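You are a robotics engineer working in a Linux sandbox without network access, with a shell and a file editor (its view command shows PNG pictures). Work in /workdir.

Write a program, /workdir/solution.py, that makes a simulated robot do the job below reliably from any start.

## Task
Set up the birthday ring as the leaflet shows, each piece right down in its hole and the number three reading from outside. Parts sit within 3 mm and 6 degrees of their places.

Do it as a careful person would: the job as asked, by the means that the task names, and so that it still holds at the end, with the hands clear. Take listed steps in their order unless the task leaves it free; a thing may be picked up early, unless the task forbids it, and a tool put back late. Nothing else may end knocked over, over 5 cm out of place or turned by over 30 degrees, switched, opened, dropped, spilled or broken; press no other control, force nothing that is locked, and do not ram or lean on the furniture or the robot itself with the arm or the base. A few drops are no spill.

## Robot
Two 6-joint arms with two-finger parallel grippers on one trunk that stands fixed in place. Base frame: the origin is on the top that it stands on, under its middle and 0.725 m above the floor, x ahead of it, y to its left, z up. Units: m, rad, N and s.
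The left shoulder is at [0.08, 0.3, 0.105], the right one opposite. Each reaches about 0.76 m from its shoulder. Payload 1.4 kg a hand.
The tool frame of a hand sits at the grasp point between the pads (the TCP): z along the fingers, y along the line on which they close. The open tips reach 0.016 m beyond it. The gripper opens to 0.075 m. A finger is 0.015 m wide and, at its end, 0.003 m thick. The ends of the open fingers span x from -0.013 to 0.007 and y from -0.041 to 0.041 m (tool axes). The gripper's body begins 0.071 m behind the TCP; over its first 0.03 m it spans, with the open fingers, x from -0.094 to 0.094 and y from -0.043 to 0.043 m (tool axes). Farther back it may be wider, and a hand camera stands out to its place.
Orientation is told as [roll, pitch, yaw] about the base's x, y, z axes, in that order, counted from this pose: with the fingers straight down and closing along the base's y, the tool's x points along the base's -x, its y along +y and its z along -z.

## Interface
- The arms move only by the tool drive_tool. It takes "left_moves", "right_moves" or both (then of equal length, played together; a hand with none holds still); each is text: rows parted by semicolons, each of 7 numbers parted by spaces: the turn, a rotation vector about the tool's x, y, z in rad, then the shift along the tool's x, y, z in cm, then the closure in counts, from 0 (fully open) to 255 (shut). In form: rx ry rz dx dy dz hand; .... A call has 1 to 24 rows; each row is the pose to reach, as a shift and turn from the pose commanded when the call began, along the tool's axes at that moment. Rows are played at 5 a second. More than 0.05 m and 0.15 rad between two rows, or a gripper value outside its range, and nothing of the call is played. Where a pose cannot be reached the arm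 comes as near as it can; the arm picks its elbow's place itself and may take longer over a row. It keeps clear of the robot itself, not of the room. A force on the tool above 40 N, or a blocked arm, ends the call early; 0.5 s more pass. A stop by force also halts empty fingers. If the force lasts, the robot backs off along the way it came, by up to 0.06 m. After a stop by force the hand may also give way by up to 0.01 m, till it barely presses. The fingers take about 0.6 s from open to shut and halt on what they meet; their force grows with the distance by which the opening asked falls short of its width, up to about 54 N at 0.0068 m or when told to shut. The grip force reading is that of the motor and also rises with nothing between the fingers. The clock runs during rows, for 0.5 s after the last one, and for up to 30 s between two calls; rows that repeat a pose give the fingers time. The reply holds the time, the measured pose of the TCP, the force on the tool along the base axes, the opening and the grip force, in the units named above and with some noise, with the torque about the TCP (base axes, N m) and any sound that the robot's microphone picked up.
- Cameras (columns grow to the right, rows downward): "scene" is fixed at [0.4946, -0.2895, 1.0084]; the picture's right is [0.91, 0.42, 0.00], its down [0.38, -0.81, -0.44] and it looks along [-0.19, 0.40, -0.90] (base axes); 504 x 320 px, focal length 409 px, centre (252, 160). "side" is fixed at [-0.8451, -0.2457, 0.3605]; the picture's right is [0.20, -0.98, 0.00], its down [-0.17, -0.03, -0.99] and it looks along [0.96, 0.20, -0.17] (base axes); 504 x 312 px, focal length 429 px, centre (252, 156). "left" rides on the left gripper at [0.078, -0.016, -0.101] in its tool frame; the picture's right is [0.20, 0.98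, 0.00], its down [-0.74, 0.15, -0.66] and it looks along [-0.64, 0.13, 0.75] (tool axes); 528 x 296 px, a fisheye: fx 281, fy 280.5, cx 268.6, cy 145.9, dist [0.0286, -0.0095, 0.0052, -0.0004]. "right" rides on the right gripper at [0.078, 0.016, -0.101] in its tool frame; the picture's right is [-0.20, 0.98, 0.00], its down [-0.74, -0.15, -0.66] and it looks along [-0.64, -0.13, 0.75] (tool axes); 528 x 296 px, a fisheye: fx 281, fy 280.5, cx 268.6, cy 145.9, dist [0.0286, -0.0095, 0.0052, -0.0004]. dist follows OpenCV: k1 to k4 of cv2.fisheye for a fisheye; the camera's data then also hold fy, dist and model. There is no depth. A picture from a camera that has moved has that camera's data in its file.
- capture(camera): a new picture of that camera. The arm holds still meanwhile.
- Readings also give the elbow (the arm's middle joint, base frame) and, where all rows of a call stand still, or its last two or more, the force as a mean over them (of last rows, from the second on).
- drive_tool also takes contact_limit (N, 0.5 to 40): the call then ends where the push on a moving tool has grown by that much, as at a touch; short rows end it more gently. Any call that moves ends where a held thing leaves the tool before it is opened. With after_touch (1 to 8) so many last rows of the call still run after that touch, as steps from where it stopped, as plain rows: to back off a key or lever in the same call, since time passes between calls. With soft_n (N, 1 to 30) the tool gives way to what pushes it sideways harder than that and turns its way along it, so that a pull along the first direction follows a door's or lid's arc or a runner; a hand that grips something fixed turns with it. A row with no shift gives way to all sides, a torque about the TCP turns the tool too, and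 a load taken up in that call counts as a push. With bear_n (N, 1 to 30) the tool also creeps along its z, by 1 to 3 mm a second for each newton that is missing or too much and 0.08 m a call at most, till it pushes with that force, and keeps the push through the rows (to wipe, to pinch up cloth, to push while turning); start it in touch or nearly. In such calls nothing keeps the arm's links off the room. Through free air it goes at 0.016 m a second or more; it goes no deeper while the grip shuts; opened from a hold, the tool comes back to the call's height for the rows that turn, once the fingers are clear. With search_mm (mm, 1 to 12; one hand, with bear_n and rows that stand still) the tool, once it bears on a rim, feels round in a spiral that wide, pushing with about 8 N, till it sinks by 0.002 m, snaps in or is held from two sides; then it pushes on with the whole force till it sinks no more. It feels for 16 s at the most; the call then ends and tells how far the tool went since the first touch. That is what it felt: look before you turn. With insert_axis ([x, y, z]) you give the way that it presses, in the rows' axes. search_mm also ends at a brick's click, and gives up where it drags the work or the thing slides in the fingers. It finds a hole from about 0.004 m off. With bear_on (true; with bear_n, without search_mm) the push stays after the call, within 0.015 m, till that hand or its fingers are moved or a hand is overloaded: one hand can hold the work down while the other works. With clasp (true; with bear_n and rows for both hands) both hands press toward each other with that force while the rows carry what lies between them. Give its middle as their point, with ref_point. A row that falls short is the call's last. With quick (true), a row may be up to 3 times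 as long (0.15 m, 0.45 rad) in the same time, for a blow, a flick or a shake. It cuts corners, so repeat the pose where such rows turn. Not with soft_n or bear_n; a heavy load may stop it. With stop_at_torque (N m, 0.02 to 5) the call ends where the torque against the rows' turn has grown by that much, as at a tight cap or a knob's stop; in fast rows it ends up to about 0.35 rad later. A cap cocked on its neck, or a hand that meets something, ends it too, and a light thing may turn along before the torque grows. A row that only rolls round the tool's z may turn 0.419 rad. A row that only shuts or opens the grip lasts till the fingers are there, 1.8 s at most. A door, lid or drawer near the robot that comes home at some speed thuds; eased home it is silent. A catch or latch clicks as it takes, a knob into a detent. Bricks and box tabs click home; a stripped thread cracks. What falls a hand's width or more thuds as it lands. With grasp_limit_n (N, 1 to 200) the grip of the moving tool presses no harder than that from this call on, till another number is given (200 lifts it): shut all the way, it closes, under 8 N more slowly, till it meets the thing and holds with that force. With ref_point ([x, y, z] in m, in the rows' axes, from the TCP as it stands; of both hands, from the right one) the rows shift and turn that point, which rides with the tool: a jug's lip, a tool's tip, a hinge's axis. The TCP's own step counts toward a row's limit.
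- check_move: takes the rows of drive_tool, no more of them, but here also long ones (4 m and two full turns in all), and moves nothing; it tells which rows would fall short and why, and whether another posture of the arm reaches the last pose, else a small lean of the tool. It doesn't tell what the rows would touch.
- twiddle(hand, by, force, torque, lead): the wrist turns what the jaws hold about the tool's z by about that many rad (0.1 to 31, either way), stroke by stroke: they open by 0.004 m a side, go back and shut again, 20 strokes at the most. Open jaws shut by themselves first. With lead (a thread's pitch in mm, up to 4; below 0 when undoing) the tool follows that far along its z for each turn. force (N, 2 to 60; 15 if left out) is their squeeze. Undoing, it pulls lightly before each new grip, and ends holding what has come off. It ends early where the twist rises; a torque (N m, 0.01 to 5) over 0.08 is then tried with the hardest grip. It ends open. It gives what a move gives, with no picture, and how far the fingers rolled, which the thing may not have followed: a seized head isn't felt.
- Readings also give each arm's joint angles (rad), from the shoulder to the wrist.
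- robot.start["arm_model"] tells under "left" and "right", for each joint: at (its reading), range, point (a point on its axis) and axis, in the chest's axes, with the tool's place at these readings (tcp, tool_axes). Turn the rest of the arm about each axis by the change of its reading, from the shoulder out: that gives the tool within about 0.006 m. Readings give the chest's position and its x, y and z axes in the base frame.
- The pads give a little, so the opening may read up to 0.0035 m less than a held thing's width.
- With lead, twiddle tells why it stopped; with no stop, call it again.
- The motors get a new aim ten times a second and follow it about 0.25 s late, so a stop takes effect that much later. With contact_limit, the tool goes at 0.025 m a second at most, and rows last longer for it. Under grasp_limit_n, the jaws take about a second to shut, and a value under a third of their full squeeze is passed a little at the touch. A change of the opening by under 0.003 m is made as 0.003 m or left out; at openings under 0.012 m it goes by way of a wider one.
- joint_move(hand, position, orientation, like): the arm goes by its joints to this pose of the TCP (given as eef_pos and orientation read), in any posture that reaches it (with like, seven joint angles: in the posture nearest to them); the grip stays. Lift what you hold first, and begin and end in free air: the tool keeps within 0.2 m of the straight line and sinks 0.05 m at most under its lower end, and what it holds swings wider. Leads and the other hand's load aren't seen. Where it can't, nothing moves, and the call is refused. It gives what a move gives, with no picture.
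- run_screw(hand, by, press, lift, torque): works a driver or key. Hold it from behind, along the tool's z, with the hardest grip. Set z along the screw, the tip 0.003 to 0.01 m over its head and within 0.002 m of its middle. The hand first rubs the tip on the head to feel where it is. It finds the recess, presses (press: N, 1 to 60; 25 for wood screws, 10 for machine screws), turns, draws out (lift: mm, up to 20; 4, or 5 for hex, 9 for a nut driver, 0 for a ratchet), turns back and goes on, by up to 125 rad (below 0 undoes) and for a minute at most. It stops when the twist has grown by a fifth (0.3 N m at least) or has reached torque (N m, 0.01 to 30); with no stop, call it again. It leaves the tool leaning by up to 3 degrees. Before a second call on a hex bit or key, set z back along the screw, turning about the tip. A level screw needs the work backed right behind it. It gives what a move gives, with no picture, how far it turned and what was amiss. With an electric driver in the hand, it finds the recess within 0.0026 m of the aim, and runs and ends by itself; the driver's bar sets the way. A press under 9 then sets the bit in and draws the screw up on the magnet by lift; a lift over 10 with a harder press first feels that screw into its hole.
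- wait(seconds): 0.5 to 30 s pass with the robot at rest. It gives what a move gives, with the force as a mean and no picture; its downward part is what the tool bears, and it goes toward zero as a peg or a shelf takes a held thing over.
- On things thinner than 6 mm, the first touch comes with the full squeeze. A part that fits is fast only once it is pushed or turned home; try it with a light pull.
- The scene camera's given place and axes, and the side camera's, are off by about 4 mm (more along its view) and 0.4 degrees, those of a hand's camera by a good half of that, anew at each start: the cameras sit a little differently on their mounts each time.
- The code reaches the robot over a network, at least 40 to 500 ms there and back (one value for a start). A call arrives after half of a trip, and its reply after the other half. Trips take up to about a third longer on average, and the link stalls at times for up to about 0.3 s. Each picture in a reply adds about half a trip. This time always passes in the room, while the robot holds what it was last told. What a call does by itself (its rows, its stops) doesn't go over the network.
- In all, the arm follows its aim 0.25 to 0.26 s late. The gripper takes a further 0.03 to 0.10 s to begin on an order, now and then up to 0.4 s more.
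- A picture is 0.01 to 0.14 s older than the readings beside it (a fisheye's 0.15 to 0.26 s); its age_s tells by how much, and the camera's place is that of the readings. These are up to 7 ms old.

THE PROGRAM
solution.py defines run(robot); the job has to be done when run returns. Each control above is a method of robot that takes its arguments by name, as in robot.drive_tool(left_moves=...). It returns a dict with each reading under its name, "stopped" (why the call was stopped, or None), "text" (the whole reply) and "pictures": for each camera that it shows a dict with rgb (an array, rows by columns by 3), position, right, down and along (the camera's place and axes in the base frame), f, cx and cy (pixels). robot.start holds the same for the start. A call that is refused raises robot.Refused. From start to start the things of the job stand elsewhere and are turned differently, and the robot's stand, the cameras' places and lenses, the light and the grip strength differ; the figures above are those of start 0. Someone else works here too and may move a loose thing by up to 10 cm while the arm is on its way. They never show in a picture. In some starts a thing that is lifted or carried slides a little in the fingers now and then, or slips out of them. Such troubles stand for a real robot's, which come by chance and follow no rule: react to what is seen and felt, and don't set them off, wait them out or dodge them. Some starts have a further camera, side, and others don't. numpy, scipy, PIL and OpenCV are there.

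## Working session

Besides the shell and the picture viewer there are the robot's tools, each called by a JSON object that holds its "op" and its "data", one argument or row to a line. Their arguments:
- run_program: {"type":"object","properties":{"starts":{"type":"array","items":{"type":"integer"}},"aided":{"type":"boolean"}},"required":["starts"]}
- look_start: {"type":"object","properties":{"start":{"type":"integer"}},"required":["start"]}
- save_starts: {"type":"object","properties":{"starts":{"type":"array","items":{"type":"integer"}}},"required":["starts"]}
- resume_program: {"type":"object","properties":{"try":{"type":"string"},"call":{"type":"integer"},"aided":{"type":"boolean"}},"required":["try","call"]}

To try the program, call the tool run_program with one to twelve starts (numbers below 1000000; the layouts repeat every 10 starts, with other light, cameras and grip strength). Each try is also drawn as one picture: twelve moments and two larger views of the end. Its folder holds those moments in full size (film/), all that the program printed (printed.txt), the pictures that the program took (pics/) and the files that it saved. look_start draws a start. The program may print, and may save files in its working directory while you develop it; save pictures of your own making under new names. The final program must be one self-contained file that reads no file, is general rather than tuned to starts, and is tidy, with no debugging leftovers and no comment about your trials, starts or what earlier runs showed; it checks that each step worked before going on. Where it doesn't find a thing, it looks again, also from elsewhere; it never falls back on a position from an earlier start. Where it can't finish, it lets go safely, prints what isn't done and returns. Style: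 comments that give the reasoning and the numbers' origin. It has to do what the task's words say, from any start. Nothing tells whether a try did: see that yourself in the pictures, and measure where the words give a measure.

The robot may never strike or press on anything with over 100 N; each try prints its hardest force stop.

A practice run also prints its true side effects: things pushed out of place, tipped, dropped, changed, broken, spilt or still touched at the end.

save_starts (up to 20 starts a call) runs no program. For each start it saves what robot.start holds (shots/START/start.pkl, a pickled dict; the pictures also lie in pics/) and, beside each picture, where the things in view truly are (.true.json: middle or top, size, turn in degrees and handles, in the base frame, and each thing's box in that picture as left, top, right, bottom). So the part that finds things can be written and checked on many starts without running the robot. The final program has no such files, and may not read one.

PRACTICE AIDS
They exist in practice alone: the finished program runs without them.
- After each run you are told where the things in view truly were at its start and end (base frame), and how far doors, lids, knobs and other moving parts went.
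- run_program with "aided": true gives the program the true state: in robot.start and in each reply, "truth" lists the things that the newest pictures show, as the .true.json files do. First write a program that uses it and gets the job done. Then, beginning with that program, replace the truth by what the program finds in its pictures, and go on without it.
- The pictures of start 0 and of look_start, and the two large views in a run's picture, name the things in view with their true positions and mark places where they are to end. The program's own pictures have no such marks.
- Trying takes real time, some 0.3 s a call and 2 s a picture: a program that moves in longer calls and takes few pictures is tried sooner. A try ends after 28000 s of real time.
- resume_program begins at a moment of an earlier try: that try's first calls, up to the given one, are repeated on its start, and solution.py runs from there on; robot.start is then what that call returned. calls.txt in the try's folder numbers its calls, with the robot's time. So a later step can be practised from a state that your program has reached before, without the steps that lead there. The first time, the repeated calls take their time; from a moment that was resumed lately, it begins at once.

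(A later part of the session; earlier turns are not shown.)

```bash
            free, guess = self.table.unhidden(view, piece[:3, 3], self.table.loose), inv(view.pose) @ piece
            nearby = inv(view.pose) @ grid(piece, span(0.012, 0.001), span(0.012, 0.001))
            start = nearby[np.argmax(colour_cover(view, shape, kind.colour, nearby, free))] if height else None
            local, _, share = fit_shape(view, shape, kind.colour, guess, STANDING, free, start)
            if share < 0.55:
                raise Trouble(f"the {kind.name} is no longer where it was")
            seen = view.pose @ local
            if kind.is_round:
                seen = seen @ upright([0, 0, 0], yaw - bearing(seen[:, 0]))
            piece = upright(seen[:3, 3], bearing(seen[:, 0]))
            off = gap(piece @ hand, arm.pose())
            note("pick", kind.name, share, piece[:3, 3] * 1e3, off[:3] * 1e3, np.degrees(off[3:]))
            if np.all(np.abs(off[:3]) < [0.002, 0.0018, 0.002]) or height is None:
                break
            if height:
                self.check(arm.move(shifted(piece @ hand, (height + 0.01) * UP), speed=0.3))
            if np.linalg.norm(off[:3]) > 0.01:
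                self.check(arm.follow(shifted(piece @ hand, (height + 0.005) * UP)))
                self.check(arm.follow(shifted(piece @ hand, height * UP)))
            else:
                self.steer(frame(piece[:3, 3], (piece @ hand)[:3, :3]), inv(piece @ hand) @ piece, 0.001)
        held = inv(arm.pose()) @ seen
        arm.grip(0)
        width = arm.opening()
        if abs(width - kind.width) > 0.004:
            arm.grip(kind.opening)
            raise Trouble(f"the grip on the {kind.name} reads {width:.4f} m")
        held[1, 3] -= apply(held, kind.tip * UP)[1]          # the fingers have centred it
        self.table.loose = [entry for entry in self.table.loose if apart(entry[1][:3, 3], piece[:3, 3]) > 0.02]
        self.kind, self.held = kind, held

    def steer(self, goal, carried, within):
        """Bring a frame that rides with the tool to the goal's origin, within so much along the
        goal's axes. Each move ends some tenths of a millimetre off, by chance, so small steps go
        on till one ends well."""
        for count in range(16):
            error = -(inv(goal) @ self.arm.pose() @ carried)[:3, 3]
            if np.all(np.abs(error) < np.multiply(within, 1 + count / 16)):
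                break
            self.check(self.arm.play([shifted(self.arm.command, goal[:3, :3] @ (0.6 * error).clip(-0.0008, 0.0008))]))
        note("steer", count, -error * 1e3)

    def draw_out(self):
        """Lift straight out of a hole, in steps so that the tool's drift is taken back each time."""
        start = self.arm.pose()
        for height in (0.008, 0.016, 0.035):
            self.check(self.arm.follow(shifted(start, height * UP), speed=0.1 if height < 0.02 else 0.2))

    def sight_held(self, view):
        """Measure how the piece lies in the fingers: it may have slid or turned between them."""
        kind, to_camera = self.kind, inv(self.arm.mount)
        pinch = apply(inv(self.held), FINGERTIP)
        stiffness = about(pinch, spread(0.0015, 0.0007, 0.0015, deg(2), deg(3), deg(2)))
        local, _, share = fit_shape(view, kind.shape, kind.colour, to_camera @ self.held, stiffness, view.past_fingers)
        moved = gap(self.held, self.arm.mount @ local)
        note("held", round(share, 2), moved[:3] * 1e3, np.degrees(moved[3:]), self.arm.opening() * 1e3)
        if share < 0.5 or self.arm.opening() < kind.width - 0.006:
            raise Trouble(f"the {kind.name} is not in the fingers as it should be")
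        self.held = self.arm.mount @ local
        view.free = view.past_fingers & ~kind.shape.mask(view, local, 3)

    # ---- putting it in

    def over(self, offset, angle=0.0, twist=0.0):
        """The tool's pose with the held piece's foot at this offset from the mouth."""
        return leaning(self.mouth, self.spin + twist, offset, angle) @ inv(self.held)

    def foot(self):
        return (inv(self.mouth) @ self.arm.pose() @ self.held)[:3, 3]

    def carry(self, hole):
        """Bring the held piece over its hole, by way of a new look at the ring."""
        self.sight_held(self.view_ring()[0])
        mouth = self.table.mouth(self.kind, hole)
        plan = plan_place(self.arm, self.kind, self.held, mouth, self.table.obstacles(self.arm, but=mouth[:3, 3]))
        if plan is None:
            raise Trouble(f"the hole for the {self.kind.name} is out of reach")
        self.turn, self.spin = plan[1]
        self.mouth = mouth @ upright([0, 0, 0], self.turn)
        note("place plan", plan[0], np.degrees([wrap(forward(self.over(UP * 0)) - self.arm.radial(mouth[:3, 3])), wrap(self.spin)]))
        self.travel(self.over(0.035 * UP, LEAN))

    def sight_mouth(self, view, hole):
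        """Measure the mouth in a close picture: from the ring, and for a candle from its holder."""
        guess = inv(view.pose) @ self.table.ring
        local, information, share = self.table.fit_ring(view, self.table.ring)
        known = spread(0.003, 0.003, 0.0015, deg(0.4), deg(0.4), deg(2))
        local = guess @ nudge(np.linalg.solve(information + known, information @ gap(guess, local)))
        mouth, cup_share = local @ hole_frame(hole), 1.0
        if self.kind.is_candle:
            stiffness = spread(0.0015, 0.0015, 0.0005, deg(1), deg(1), 0.01)
            holder, _, cup_share = fit_shape(view, HOLDERS.seated, "yellow", mouth @ frame(-HOLE_DEPTH * UP),
                                             stiffness, view.free, slide=6)
            mouth = frame(apply(holder, HOLDER.height * UP), mouth[:3, :3])
        before, self.mouth = self.mouth, view.pose @ mouth @ upright([0, 0, 0], self.turn)
        note("mouth", round(share, 2), round(cup_share, 2), gap(before, self.mouth)[:3] * 1e3, "foot", self.foot() * 1e3)
        if min(share, cup_share) < 0.45:
            raise Trouble("the hole is not where it was")
        self.table.ring = view.pose @ local

    def hover(self, hole, aim):
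        """Bring the leaning foot to a millimetre over the mouth. The piece is measured while it is
        well clear, where the hole's dark edge can't be taken for its own."""
        arm, low = self.arm, self.kind.foot_radius * np.sin(LEAN)
        self.check(arm.move(self.over(aim + 0.03 * UP, LEAN), speed=0.5))
        self.check(arm.move(self.over(aim + 0.018 * UP, LEAN), speed=0.15, rest=2))
        view = self.look()
        self.sight_held(view)
        self.sight_mouth(view, hole)
        for height in (0.008, 0.003):
            self.check(arm.follow(self.over(aim + (low + height) * UP, LEAN), speed=0.08))
        self.sight_mouth(self.look(), hole)
        self.steer(self.mouth @ frame(aim + (low + 0.0012) * UP), self.held, [0.0005, 0.0004, 0.0008])

    def twisting(self, start, end, angles=(0, 0), rows=12):
        """Command the foot from one offset to another while the piece twists to and fro about its
        own axis: a sliding contact gives way to a small push where a resting one sticks."""
        shares = np.linspace(0, 1, rows)
        twists = np.r_[np.resize([TWIST, TWIST, -TWIST, -TWIST], rows - 1), 0]
        self.arm.trace([self.over(start + share * (end - start), np.interp(share, [0, 1], angles), twist)
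                        for share, twist in zip(shares, twists)])
        note(" twisted", self.foot() * 1e3, self.arm.reading("ft_force"))

    def work_in(self, aim):
        """Set the foot's low edge in the hole, draw it against the wall there, which centres it,
        and bring the piece upright. The soft arm turns each millimetre beyond a touch into
        about 2 N. True if the foot has gone in."""
        self.arm.take_lead()
        start = self.foot()
        pressed = np.r_[start[:2], -0.003]
        self.arm.trace([self.over(start + share * (pressed - start), LEAN) for share in (0.3, 0.6, 1, 1)])
        note(" pressed", self.foot() * 1e3)
        drawn, upright_in = pressed + [-0.005, 0, -0.002], pressed - aim + [-0.001, 0, -0.006]
        self.twisting(pressed, drawn, (LEAN, LEAN))
        self.twisting(drawn, upright_in, (LEAN, 0))
        return self.foot()[2] < -0.0035

    def push_home(self):
        """Push on to 5 mm beyond the floor of the hole. True if the foot has come down on it."""
        self.twisting(self.foot(), -(self.kind.depth + 0.005) * UP, rows=9)
        return self.foot()[2] < 0.002 - self.kind.depth

    def ease(self):
        """Stop pressing."""
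        self.arm.play([self.arm.read_pose()] * 2)

    def insert(self, hole):
        self.carry(hole)
        for along, across in AIMS:
            aim = np.array([along, across, 0]) / 1000
            self.hover(hole, aim)
            if self.work_in(aim) and self.push_home():
                return
            self.ease()
            self.draw_out()
        raise Trouble(f"the {self.kind.name} does not go into its hole")

    def release(self):
        """Open a centimetre a side and rise till the fingertips are over the piece."""
        arm, kind = self.arm, self.kind
        self.ease()
        arm.grip(kind.width + 0.02)
        self.kind = self.held = None
        start = arm.pose()
        self.check(arm.follow(shifted(start, 0.015 * UP)))
        self.check(arm.follow(arm.within_reach(shifted(start, max(0.04, kind.shape.height - kind.tip + 0.015) * UP)), speed=0.3))

    # ---- checking

    def inspect(self, steps, view=None):
        """How the pieces of these steps lie off their seats; None for one that isn't there.
        What one picture doesn't show well is looked at from other sides."""
        found = dict.fromkeys(steps)
        for turn in deg([0, 60, -60]):
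            for step in steps:
                if found[step] is None:
                    view, ring = (view, ring) if view else self.view_ring(turn=turn)
                    found[step] = self.table.off_seat(view, ring, *step)
            view = None
        return found

    def mend(self, kind, hole, off):
        """Take hold of a piece that stands too high or faces wrongly, turn it and push it down."""
        piece = self.table.ring @ seat(kind, hole) @ nudge(off)
        obstacles = self.table.obstacles(self.arm, but=piece[:3, 3])
        # What the wrist can't turn at one go is left for the next grip.
        for twist, tilt in product(-off[5] * np.array([1, 0.5]), deg([15, 10, 25])):
            plan = plan_pick(self.arm, kind, piece, tilt, obstacles, self.hand_yaws(kind, piece), twist)
            if plan:
                break
        else:
            raise Trouble(f"the {kind.name} can't be reached in its hole")
        self.take_hold(kind, kind.seated, piece, plan[1], tilt)
        self.mouth, self.spin = self.arm.pose() @ self.held @ frame((kind.depth - off[2]) * UP), 0.0
        self.arm.take_lead()
        foot = self.foot()
        self.arm.trace([self.over(foot, 0, share * twist) for share in np.linspace(0, 1, 3 + int(abs(twist) / deg(4)))])
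        self.spin = twist
        self.push_home()
        self.release()

    def is_right(self, off):
        """Within half of what the task allows: 3 mm and 6 degrees."""
        return off is not None and off[2] < 0.002 and abs(off[5]) < deg(3)

    def place(self, kind, hole):
        piece = self.find(kind)
        self.use_arm(piece[:3, 3], self.table.mouth(kind, hole)[:3, 3])
        self.take_hold(kind, kind.waiting, piece, *self.plan(kind, piece, hole))
        self.draw_out()
        self.insert(hole)
        self.release()
        self.table.done.append((kind, hole))
        for _ in range(4):
            view = self.look()
            off = self.table.off_seat(view, self.table.fit_ring(view, self.table.ring)[0], kind, hole)
            if not self.is_right(off):
                off = self.inspect([(kind, hole)])[kind, hole]
            if self.is_right(off):
                return
            if off is None:
                self.table.done.remove((kind, hole))
                raise Trouble(f"the {kind.name} is not in its hole")
            self.mend(kind, hole, off)

    def work(self):
        self.ring_from_afar()
        self.use_arm(self.table.ring[:3, 3])
        self.find_front()
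        for kind, hole in STEPS:
            for attempt in range(3):
                try:
                    self.place(kind, hole)
                    break
                except Trouble as trouble:
                    print(trouble)
                    if self.held is not None:
                        raise
            else:
                raise Trouble("gave up")
        note("final", [self.is_right(off) for off in self.inspect(STEPS[3:]).values()])
        self.park(self.arm)
E
python3 - <<'E'
p='/workdir/src/40_arm.py'; s=open(p).read()
s=s.replace('''        view.read_tool, view.angles = view.pose @ inv(self.read_mount), self.angles()
''','''        if self.mount is self.read_mount:
            self.find_mount(view)
        view.read_tool, view.angles = view.pose @ inv(self.read_mount), self.angles()
''').replace("        return share > 0.6\n","")
open(p,'w').write(s)
p='/workdir/dev/main.py'
open(p,'w').write('''
NOW=[None]
def note(*things):
    print('%5.0f'%(NOW[0].log[-1][2].get('time',0) if NOW[0] else 0),*[round(float(t),4) if isinstance(t,(float,np.floating)) else t for t in things])
class DevJob(Job):
    notes=[]
    def look(self):
        v=Job.look(self); import inspect; T=self.table
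        self.notes.append(dict(tag=inspect.stack()[1].function,call=len(self.robot.log)-1,pose=v.pose,mount=self.arm.mount,opening=self.arm.opening(),held=self.held,kind=self.kind and self.kind.name,ring=T.ring,leaflet=T.leaflet,done=[(k.name,h) for k,h in T.done],loose=[(k.name,p) for k,p in T.loose],side=self.arm.side))
        print('      pic',len(self.notes)-1,self.notes[-1]['tag'],'call',len(self.robot.log)-1)
        return v
def run(robot):
    np.set_printoptions(precision=1,suppress=True,linewidth=190)
    S=NOW[0]=Spy(robot); J=JOB(S)
    try: J.work()
    except Trouble as t: print('TROUBLE',t)
    finally:
        S.save(); pickle.dump(J.notes,open('notes.pkl','wb')); print('\\n'*40+'.'*2500)
JOB=DevJob
''')
p='/workdir/dev/tools.py'; s=open(p).read()
s=s.replace("J.ring=n['ring']; J.done=","J.table.ring=n['ring']; J.table.leaflet=n.get('leaflet'); J.table.done=").replace("J.loose=","J.table.loose=").replace("J.note=lambda *a:print(*a); ","").replace("v.fingers_free=","v.past_fingers=")
s+="def note(*a): print(*a)\n"
open(p,'w').write(s)
E
sed -i "s/; print('\\\\n'\*40+'.'\*2500)//" dev/main.py; tail -4 dev/main.py
cat > dev/build.sh <<'E'
cd /workdir; cat src/*.py dev/devlog.py dev/main.py "$@" > solution.py; python3 -c "import solution" && python3 -m pyflakes solution.py 2>/dev/null | grep -v "imported but unused" | head
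E
sh dev/build.sh
```

```text
0 0.3 [-7.39 -6.45  0.    0.    0.   -2.  ] [ -60.04 -224.75   10.  ]
1 0.3 [-13.95 -16.23   0.    -0.     0.    -2.  ] [ -81.24 -224.01   1
2 0.2 [-1.74 -0.62  0.    0.   -0.   -0.  ] [  73.26 -250.62   10.  ]
3 0.2 [  4.04 -11.83   0.     0.    -0.     2.  ] [  56.34 -220.13   1
4 0.2 [-2.41  5.44  0.   -0.   -0.    1.  ] [  46.77 -233.73   10.  ]
5 0.3 [-6.98 -2.74 -0.    0.   -0.   -2.  ] [-149.23 -207.9    10.  ]
6 0.3 [  1.42 -11.17   0.     0.    -0.     1.  ] [  35.25 -230.61   1
7 0.3 [-15.31  -0.33  -0.     0.     0.    -3.  ] [ -88.84 -256.83   1
8 0.3 [-5.31 -7.68 -0.    0.   -0.   -1.  ] [ -84.66 -256.34   10.  ]
10 0.2 [-7.39 -6.45  0.    0.   -0.   -2.  ] [ -60.04 -224.75   10.  ]
11 0.2 [-13.25   3.76   0.     0.    -0.    -2.  ] [ -81.24 -224.01   
12 0.2 [-1.74 -0.62  0.    0.    0.   -0.  ] [  73.26 -250.62   10.  ]
13 0.3 [ 3.69 -1.84  0.   -0.   -0.    2.  ] [  56.34 -220.13   10.  ]
14 0.3 [-25.65 -19.77   0.     0.    -0.    -9.  ] [  46.77 -233.73   
15 0.3 [-6.98 -2.74 -0.    0.    0.   -2.  ] [-149.23 -207.9    10.  ]
16 0.3 [ 1.24 -1.17 -0.   -0.    0.    1.  ] [  35.25 -230.61   10.  ]
17 0.3 [ 7.02  6.67  0.    0.   -0.    2.  ] [ -88.84 -256.83   10.  ]
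19 0.2 [-10.63  -3.24  -0.    -0.     0.     0.  ] [  19.37 -233.24   
    except Trouble as t: print('TROUBLE',t)
    finally:
        S.save(); pickle.dump(J.notes,open('notes.pkl','wb'))
JOB=DevJob
```

{"op": "run_program", "data": {
  "starts": [1,4,0,2],
  "aided": true
}}

```text
start 1: the program crashed; ended at 74 s after 51 calls; force stops 0; side effects: none; picture: runs/012_start1/film.png
truly, at the start (base frame, m): birthday ring middle [0.308, 0.127, 0.01], turned -140.0 degrees; candle holder middle [0.515, 0.388, 0.02], turned -45.0 degrees; red birthday candle middle [0.496, 0.255, 0.051], turned -45.0 degrees; candle holder middle [0.477, 0.35, 0.02], turned -45.0 degrees; yellow birthday candle middle [0.572, 0.332, 0.051], turned -45.0 degrees; candle holder middle [0.439, 0.312, 0.02], turned -45.0 degrees; blue birthday candle middle [0.534, 0.293, 0.051], turned -45.0 degrees; wooden number three middle [0.137, -0.047, 0.043], turned -135.0 degrees; wooden fir tree middle [0.176, -0.008, 0.04], turned -135.0 degrees; wooden toadstool middle [0.1, -0.084, 0.037], turned -135.0 degrees; candle tray middle [0.506, 0.322, 0.009], turned -135.0 degrees; birthday ring leaflet middle [0.487, -0.151, 0.133], turned -133.0 degrees; figure tray middle [0.138, -0.046, 0.009], turned -135.0 degrees
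truly, at the end (base frame, m): birthday ring middle [0.308, 0.127, 0.01], turned -140.0 degrees; candle holder middle [0.515, 0.388, 0.02], turned -45.0 degrees; red birthday candle middle [0.496, 0.255, 0.051], turned -45.0 degrees; candle holder middle [0.477, 0.35, 0.02], turned -45.0 degrees; yellow birthday candle middle [0.572, 0.332, 0.051], turned -45.0 degrees; candle holder middle [0.224, 0.112, 0.02], turned -107.0 degrees; blue birthday candle middle [0.534, 0.293, 0.051], turned -45.0 degrees; wooden number three middle [0.137, -0.047, 0.043], turned -135.0 degrees; wooden fir tree middle [0.176, -0.008, 0.04], turned -135.0 degrees; wooden toadstool middle [0.1, -0.084, 0.037], turned -135.0 degrees; figure tray middle [0.138, -0.046, 0.009], turned -135.0 degrees; birthday ring leaflet middle [0.487, -0.151, 0.133], turned -133.0 degrees; candle tray middle [0.506, 0.322, 0.009], turned -135.0 degrees
      pic 0 view_ring call 3
    0 ring 0.87 [ 13.3 -14.1   3.4] [-1.5 -0.2  2.5]
      pic 1 view_ring call 5
    0 ring 0.86 [-3.3 -0.5 -0.5] [0.8 0.2 0.1]
      pic 2 view_ring call 8
    0 ring 0.9 [-0.7 -0.1 -0.1] [-0.1  0.1  0. ]
      pic 3 view_ring call 10
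    0 ring 0.88 [ 0.2  0.1 -0.7] [-0.   0.1  0.1]
      pic 4 find call 13
      pic 5 find call 16
    0 plan 0.0 [10. 15.]
      pic 6 take_hold call 18
    0 pick candle holder 0.8732 [437.7 315.9   3.8] [  7.6   0.3 -43.4] [0.3 0.1 0.4]
      pic 7 take_hold call 22
    0 pick candle holder 0.9 [437.5 314.6   3.5] [ -7.6   1.  -22.1] [ 0.  -0.1  0.1]
      pic 8 take_hold call 25
    0 pick candle holder 0.8087 [437.1 315.    3.9] [-0.9  0.9  1.1] [ 0.  -0.1 -0. ]
      pic 9 view_ring call 31
    0 ring 0.89 [-0.2  0.4 -0.6] [ 0.1  0.  -0. ]
    0 held 0.88 [-0.3 -0.2 -0. ] [-0.9  0.1 -0.4] 15.2
    0 place plan 0.0 [ -0.  179.6]
      pic 10 hover call 35
    0 held 0.85 [-0.3 -0.   0.3] [ 0.3 -0.1  0.2] 15.2
    0 mouth 0.88 1.0 [0.2 0.3 0.9] foot [ 2.7 -0.3 17.5]
      pic 11 hover call 38
    0 mouth 0.87 1.0 [ 0.3  0.2 -0.6] foot [ 0.3 -0.8  5.6]
   59 steer 4 [ 0.6 -0.4 -0.1]
   60  pressed [ 0.3 -0.1 -1.5]
   63  twisted [-0.5 -0.  -4.2] [-2.6  2.6  0. ]
   66  twisted [-1.5  0.1 -9.9] [ 1.8 -2.6  0.1]
   69  twisted [ -1.1   0.  -15. ] [-1.3  2.  20.4]
      pic 12 place call 51
Traceback (most recent call last):
  File "solution.py", line 1605, in run
    try: J.work()
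         ~~~~~~^^
  File "solution.py", line 1566, in work
    self.place(kind, hole)
    ~~~~~~~~~~^^^^^^^^^^^^
  File "solution.py", line 1549, in place
    off = self.table.off_seat(view, self.table.fit_ring(view, self.table.ring)[0], kind, hole)
  File "solution.py", line 1137, in off_seat
    local, _, share = fits[fits[1][2] > fits[0][2] + 0.1]
                      ~~~~^^^^^^^^^^^^^^^^^^^^^^^^^^^^^^^
TypeError: list indices must be integers or slices, not numpy.bool

start 4: the program crashed; ended at 88 s after 48 calls; force stops 0; side effects: none; picture: runs/012_start4/film.png
truly, at the start (base frame, m): birthday ring middle [0.276, -0.212, 0.01], turned -90.0 degrees; candle holder middle [0.23, 0.15, 0.02], turned 1.0 degrees; red birthday candle middle [0.313, 0.044, 0.051], turned 1.0 degrees; candle holder middle [0.232, 0.096, 0.02], turned 1.0 degrees; yellow birthday candle middle [0.31, 0.152, 0.051], turned 1.0 degrees; candle holder middle [0.233, 0.042, 0.02], turned 1.0 degrees; blue birthday candle middle [0.311, 0.098, 0.051], turned 1.0 degrees; wooden number three middle [0.289, -0.443, 0.043], turned -87.0 degrees; wooden fir tree middle [0.286, -0.387, 0.04], turned -87.0 degrees; wooden toadstool middle [0.292, -0.495, 0.037], turned -87.0 degrees; figure tray middle [0.289, -0.441, 0.009], turned -87.0 degrees; birthday ring leaflet middle [0.607, -0.171, 0.133], turned -91.0 degrees; candle tray middle [0.272, 0.097, 0.009], turned -89.0 degrees
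truly, at the end (base frame, m): birthday ring middle [0.276, -0.212, 0.01], turned -90.0 degrees; candle holder middle [0.23, 0.15, 0.02], turned 1.0 degrees; red birthday candle middle [0.313, 0.044, 0.051], turned 1.0 degrees; candle holder middle [0.232, 0.096, 0.02], turned 1.0 degrees; yellow birthday candle middle [0.31, 0.152, 0.051], turned 1.0 degrees; candle holder middle [0.233, -0.285, 0.02], turned -78.0 degrees; blue birthday candle middle [0.312, 0.098, 0.051], turned 1.0 degrees; wooden number three middle [0.289, -0.443, 0.043], turned -87.0 degrees; wooden fir tree middle [0.286, -0.387, 0.04], turned -87.0 degrees; wooden toadstool middle [0.292, -0.495, 0.037], turned -87.0 degrees; figure tray middle [0.289, -0.441, 0.009], turned -87.0 degrees; candle tray middle [0.272, 0.097, 0.009], turned -89.0 degrees; birthday ring leaflet middle [0.607, -0.171, 0.133], turned -91.0 degrees
      pic 0 view_ring call 3
    0 ring 0.95 [-4.8  8.   0.8] [ 0.9  0.8 -0.5]
      pic 1 view_ring call 5
    0 ring 0.93 [0.5 0.5 0.1] [0.3 0.2 0.1]
      pic 2 view_ring call 7
    0 ring 0.97 [ 0.2 -0.3 -0.3] [-0.  -0.1 -0.2]
      pic 3 view_ring call 9
    0 ring 0.95 [-0.1  0.1  0.1] [ 0.1 -0.   0.1]
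      pic 4 find call 12
      pic 5 find call 15
    0 plan 0.2 [ 0. 15.]
      pic 6 take_hold call 17
    0 pick candle holder 0.8227 [238.8  45.8   7.9] [  6.    1.5 -43.3] [-0.1  0.3 -0.5]
      pic 7 take_hold call 21
    0 pick candle holder 0.8303 [238.2  45.4   7.8] [ -6.4  -0.6 -21.5] [-0.   0.1 -0. ]
      pic 8 take_hold call 24
    0 pick candle holder 0.8278 [237.3  45.2   8.3] [ 0.1 -0.4  1.3] [0.  0.1 0. ]
      pic 9 view_ring call 30
    0 ring 0.97 [-0.3  0.3  0. ] [ 0. -0.  0.]
    0 held 0.82 [ 0.7 -0.5  0.3] [-1.  -0.5 -0.2] 15.1
    0 place plan 0.1613 [-20.  179.9]
      pic 10 hover call 34
    0 held 0.8 [ 0. -0.  0.] [-0.3  0.  -0.2] 15.1
    0 mouth 0.97 1.0 [ 0.6  0.5 -0.6] foot [ 0.8  0.4 19.5]
      pic 11 hover call 37
    0 mouth 0.98 1.0 [-1.   0.4 -0.2] foot [3.1 0.3 5.1]
   70 steer 2 [0.5 0.2 0.1]
   71  pressed [ 2.  -0.2 -1.5]
   74  twisted [-0.   0.5 -4.4] [-4.2  1.1  0.6]
   78  twisted [-0.7 -0.7 -8.8] [ 3.  -0.9  1.4]
   80  twisted [  0.2   0.1 -15.6] [-0.1  1.4 18.9]
      pic 12 place call 48
Traceback (most recent call last):
  File "solution.py", line 1605, in run
    try: J.work()
         ~~~~~~^^
  File "solution.py", line 1566, in work
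    self.place(kind, hole)
    ~~~~~~~~~~^^^^^^^^^^^^
  File "solution.py", line 1549, in place
    off = self.table.off_seat(view, self.table.fit_ring(view, self.table.ring)[0], kind, hole)
  File "solution.py", line 1137, in off_seat
    local, _, share = fits[fits[1][2] > fits[0][2] + 0.1]
                      ~~~~^^^^^^^^^^^^^^^^^^^^^^^^^^^^^^^
TypeError: list indices must be integers or slices, not numpy.bool

start 0: the program crashed; ended at 78 s after 54 calls; force stops 0; side effects: none; picture: runs/012_start0/film.png
truly, at the start (base frame, m): birthday ring middle [0.311, 0.101, 0.01], turned -128.0 degrees; candle holder middle [0.48, 0.353, 0.02], turned -45.0 degrees; red birthday candle middle [0.46, 0.22, 0.051], turned -45.0 degrees; candle holder middle [0.442, 0.315, 0.02], turned -45.0 degrees; yellow birthday candle middle [0.537, 0.296, 0.051], turned -45.0 degrees; candle holder middle [0.404, 0.276, 0.02], turned -45.0 degrees; blue birthday candle middle [0.499, 0.258, 0.051], turned -45.0 degrees; wooden number three middle [0.103, -0.084, 0.043], turned -136.0 degrees; wooden fir tree middle [0.143, -0.044, 0.04], turned -136.0 degrees; wooden toadstool middle [0.066, -0.12, 0.037], turned -136.0 degrees; candle tray middle [0.47, 0.286, 0.009], turned -135.0 degrees; birthday ring leaflet middle [0.505, -0.162, 0.133], turned -133.0 degrees; figure tray middle [0.104, -0.082, 0.009], turned -136.0 degrees
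truly, at the end (base frame, m): birthday ring middle [0.311, 0.101, 0.01], turned -128.0 degrees; candle holder middle [0.48, 0.353, 0.02], turned -45.0 degrees; red birthday candle middle [0.46, 0.22, 0.051], turned -45.0 degrees; candle holder middle [0.442, 0.315, 0.02], turned -45.0 degrees; yellow birthday candle middle [0.537, 0.296, 0.051], turned -45.0 degrees; candle holder middle [0.233, 0.069, 0.02], turned -99.0 degrees; blue birthday candle middle [0.499, 0.258, 0.051], turned -45.0 degrees; wooden number three middle [0.103, -0.084, 0.043], turned -136.0 degrees; wooden fir tree middle [0.143, -0.044, 0.04], turned -136.0 degrees; wooden toadstool middle [0.066, -0.12, 0.037], turned -136.0 degrees; figure tray middle [0.104, -0.082, 0.009], turned -136.0 degrees; birthday ring leaflet middle [0.505, -0.162, 0.133], turned -133.0 degrees; candle tray middle [0.47, 0.286, 0.009], turned -135.0 degrees
      pic 0 view_ring call 3
    0 ring 0.99 [-8.7  6.5 -4.6] [ 1.2  2.2 -2.3]
      pic 1 view_ring call 5
    0 ring 0.99 [1.3 1.4 1. ] [-0.1  0.5 -0.1]
      pic 2 view_ring call 8
    0 ring 0.98 [1.7 0.8 1.2] [0.3 0.1 0.1]
      pic 3 view_ring call 10
    0 ring 1.0 [ 0.8  0.8 -0.4] [-0.1  0.2  0.3]
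      pic 4 find call 13
      pic 5 find call 17
    0 plan 0.0 [10. 15.]
      pic 6 take_hold call 19
    0 pick candle holder 0.831 [416.6 281.5   4.6] [  6.8  -0.7 -42.8] [0.4 0.3 0.6]
      pic 7 take_hold call 23
    0 pick candle holder 0.8642 [416.2 280.1   4.6] [ -6.    1.8 -21.4] [-0.2 -0.1  0.2]
      pic 8 take_hold call 26
    0 pick candle holder 0.7956 [416.8 280.    4.1] [0.9 1.8 0.1] [-0.4  0.1  0.1]
   42 steer 2 [0.4 0.5 0.9]
      pic 9 take_hold call 29
    0 pick candle holder 0.7877 [417.2 279.    3.9] [0.5 1.4 0.6] [-0.2  0.1  0.2]
      pic 10 view_ring call 35
    0 ring 0.99 [ 0.2 -0.1 -0.2] [ 0.1 -0.   0. ]
    0 held 0.85 [-1.7 -0.  -0.1] [-0.4 -0.2 -0.2] 14.9
    0 place plan 0.0 [ 0. -0.]
      pic 11 hover call 39
    0 held 0.82 [-0.   0.1 -0.2] [ 0.5 -0.2 -0.1] 14.8
    0 mouth 0.98 1.0 [ 3.1 -0.7  1.5] foot [-4.9 -1.  16.6]
      pic 12 hover call 42
    0 mouth 0.98 1.0 [0.3 0.6 0.2] foot [1.1 1.2 4.3]
   62 steer 3 [-0.2 -0.3  0.2]
   64  pressed [ 1.8  0.6 -1.6]
   67  twisted [ 1.7 -0.3 -3.4] [ 3.5 -3.2  0.6]
   70  twisted [ 1.4 -0.3 -8.6] [-2.   4.4 -1.3]
   72  twisted [  0.6   0.1 -15.5] [-1.4  0.3  9.8]
      pic 13 place call 54
Traceback (most recent call last):
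  File "solution.py", line 1605, in run
    try: J.work()
         ~~~~~~^^
  File "solution.py", line 1566, in work
    self.place(kind, hole)
    ~~~~~~~~~~^^^^^^^^^^^^
  File "solution.py", line 1549, in place
    off = self.table.off_seat(view, self.table.fit_ring(view, self.table.ring)[0], kind, hole)
  File "solution.py", line 1137, in off_seat
    local, _, share = fits[fits[1][2] > fits[0][2] + 0.1]
                      ~~~~^^^^^^^^^^^^^^^^^^^^^^^^^^^^^^^
TypeError: list indices must be integers or slices, not numpy.bool

start 2: the program crashed; ended at 83 s after 59 calls; force stops 0; side effects: none; picture: runs/012_start2/film.png
truly, at the start (base frame, m): birthday ring middle [0.257, 0.083, 0.01], turned -135.0 degrees; candle holder middle [0.461, 0.359, 0.02], turned -31.0 degrees; red birthday candle middle [0.474, 0.225, 0.051], turned -31.0 degrees; candle holder middle [0.433, 0.313, 0.02], turned -31.0 degrees; yellow birthday candle middle [0.529, 0.318, 0.051], turned -31.0 degrees; candle holder middle [0.405, 0.266, 0.02], turned -31.0 degrees; blue birthday candle middle [0.502, 0.272, 0.051], turned -31.0 degrees; wooden number three middle [0.108, -0.087, 0.043], turned -134.0 degrees; wooden fir tree middle [0.147, -0.047, 0.04], turned -134.0 degrees; wooden toadstool middle [0.071, -0.125, 0.037], turned -134.0 degrees; candle tray middle [0.467, 0.292, 0.009], turned -121.0 degrees; figure tray middle [0.109, -0.086, 0.009], turned -134.0 degrees; birthday ring leaflet middle [0.57, -0.084, 0.133], turned -130.0 degrees
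truly, at the end (base frame, m): birthday ring middle [0.257, 0.082, 0.01], turned -135.0 degrees; candle holder middle [0.461, 0.359, 0.02], turned -31.0 degrees; red birthday candle middle [0.474, 0.225, 0.051], turned -31.0 degrees; candle holder middle [0.433, 0.313, 0.02], turned -31.0 degrees; yellow birthday candle middle [0.529, 0.318, 0.051], turned -31.0 degrees; candle holder middle [0.175, 0.06, 0.02], turned -108.0 degrees; blue birthday candle middle [0.502, 0.272, 0.051], turned -31.0 degrees; wooden number three middle [0.108, -0.087, 0.043], turned -134.0 degrees; wooden fir tree middle [0.147, -0.047, 0.04], turned -134.0 degrees; wooden toadstool middle [0.071, -0.125, 0.037], turned -134.0 degrees; figure tray middle [0.109, -0.086, 0.009], turned -134.0 degrees; birthday ring leaflet middle [0.57, -0.084, 0.133], turned -130.0 degrees; candle tray middle [0.467, 0.292, 0.009], turned -121.0 degrees
      pic 0 view_ring call 3
    0 ring 0.93 [12.7  9.2 -3.1] [ 2.5 -0.7 -1.6]
      pic 1 view_ring call 5
    0 ring 0.88 [-1.9  1.7  0.5] [ 0.1  0.6 -0.1]
      pic 2 view_ring call 8
    0 ring 0.93 [-0.8 -0.7  0.6] [-0.1  0.  -0.2]
      pic 3 view_ring call 10
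    0 ring 0.95 [-0.3  0.4 -0.7] [-0.   0.2  0. ]
      pic 4 find call 13
      pic 5 find call 16
    0 plan 0.2 [20. 15.]
      pic 6 take_hold call 18
    0 pick candle holder 0.8201 [414.5 263.6   3.4] [  8.6   2.7 -43.2] [0.2 0.6 0.6]
      pic 7 take_hold call 22
    0 pick candle holder 0.8951 [414.8 264.2   3.4] [ -6.2   0.3 -21. ] [-0.2 -0.2 -0.1]
      pic 8 take_hold call 25
    0 pick candle holder 0.9382 [414.2 264.4   4.3] [0.2 0.9 2.8] [-0.2  0.1 -0.1]
   46 steer 6 [-1.1  0.   0.6]
      pic 9 take_hold call 32
    0 pick candle holder 0.9548 [413.9 264.2   4.5] [-1.2  0.1  0.9] [-0.1 -0.3 -0.1]
      pic 10 view_ring call 38
    0 ring 0.96 [ 0.7  1.9 -0.3] [ 0.1 -0.  -0.3]
    0 held 0.88 [ 0.9 -0.7 -0. ] [-1.9 -0.4 -0.1] 14.8
    0 place plan 0.0 [ 0.  -0.2]
      pic 11 hover call 42
    0 held 0.81 [ 0.4  0.2 -0.3] [ 0.5 -0.1  0. ] 14.8
    0 mouth 0.88 1.0 [3.4 1.4 1.5] foot [-3.6 -1.9 16.9]
      pic 12 hover call 45
    0 mouth 0.89 1.0 [-0.1 -0.5 -0.3] foot [1.7 3.  5.6]
   68 steer 5 [-0.  -0.5 -0.5]
   69  pressed [ 1.9 -1.6 -0.9]
   72  twisted [ 2.1 -0.7 -2.7] [ 1.3 -2.7 -0.7]
   75  twisted [ 1.8 -0.5 -7.2] [-2.6  3.3 -1.5]
   78  twisted [  1.1  -0.2 -14.9] [-1.9  2.   9.5]
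      pic 13 place call 59
Traceback (most recent call last):
  File "solution.py", line 1605, in run
    try: J.work()
         ~~~~~~^^
  File "solution.py", line 1566, in work
    self.place(kind, hole)
    ~~~~~~~~~~^^^^^^^^^^^^
  File "solution.py", line 1549, in place
    off = self.table.off_seat(view, self.table.fit_ring(view, self.table.ring)[0], kind, hole)
  File "solution.py", line 1137, in off_seat
    local, _, share = fits[fits[1][2] > fits[0][2] + 0.1]
                      ~~~~^^^^^^^^^^^^^^^^^^^^^^^^^^^^^^^
TypeError: list indices must be integers or slices, not numpy.bool
```

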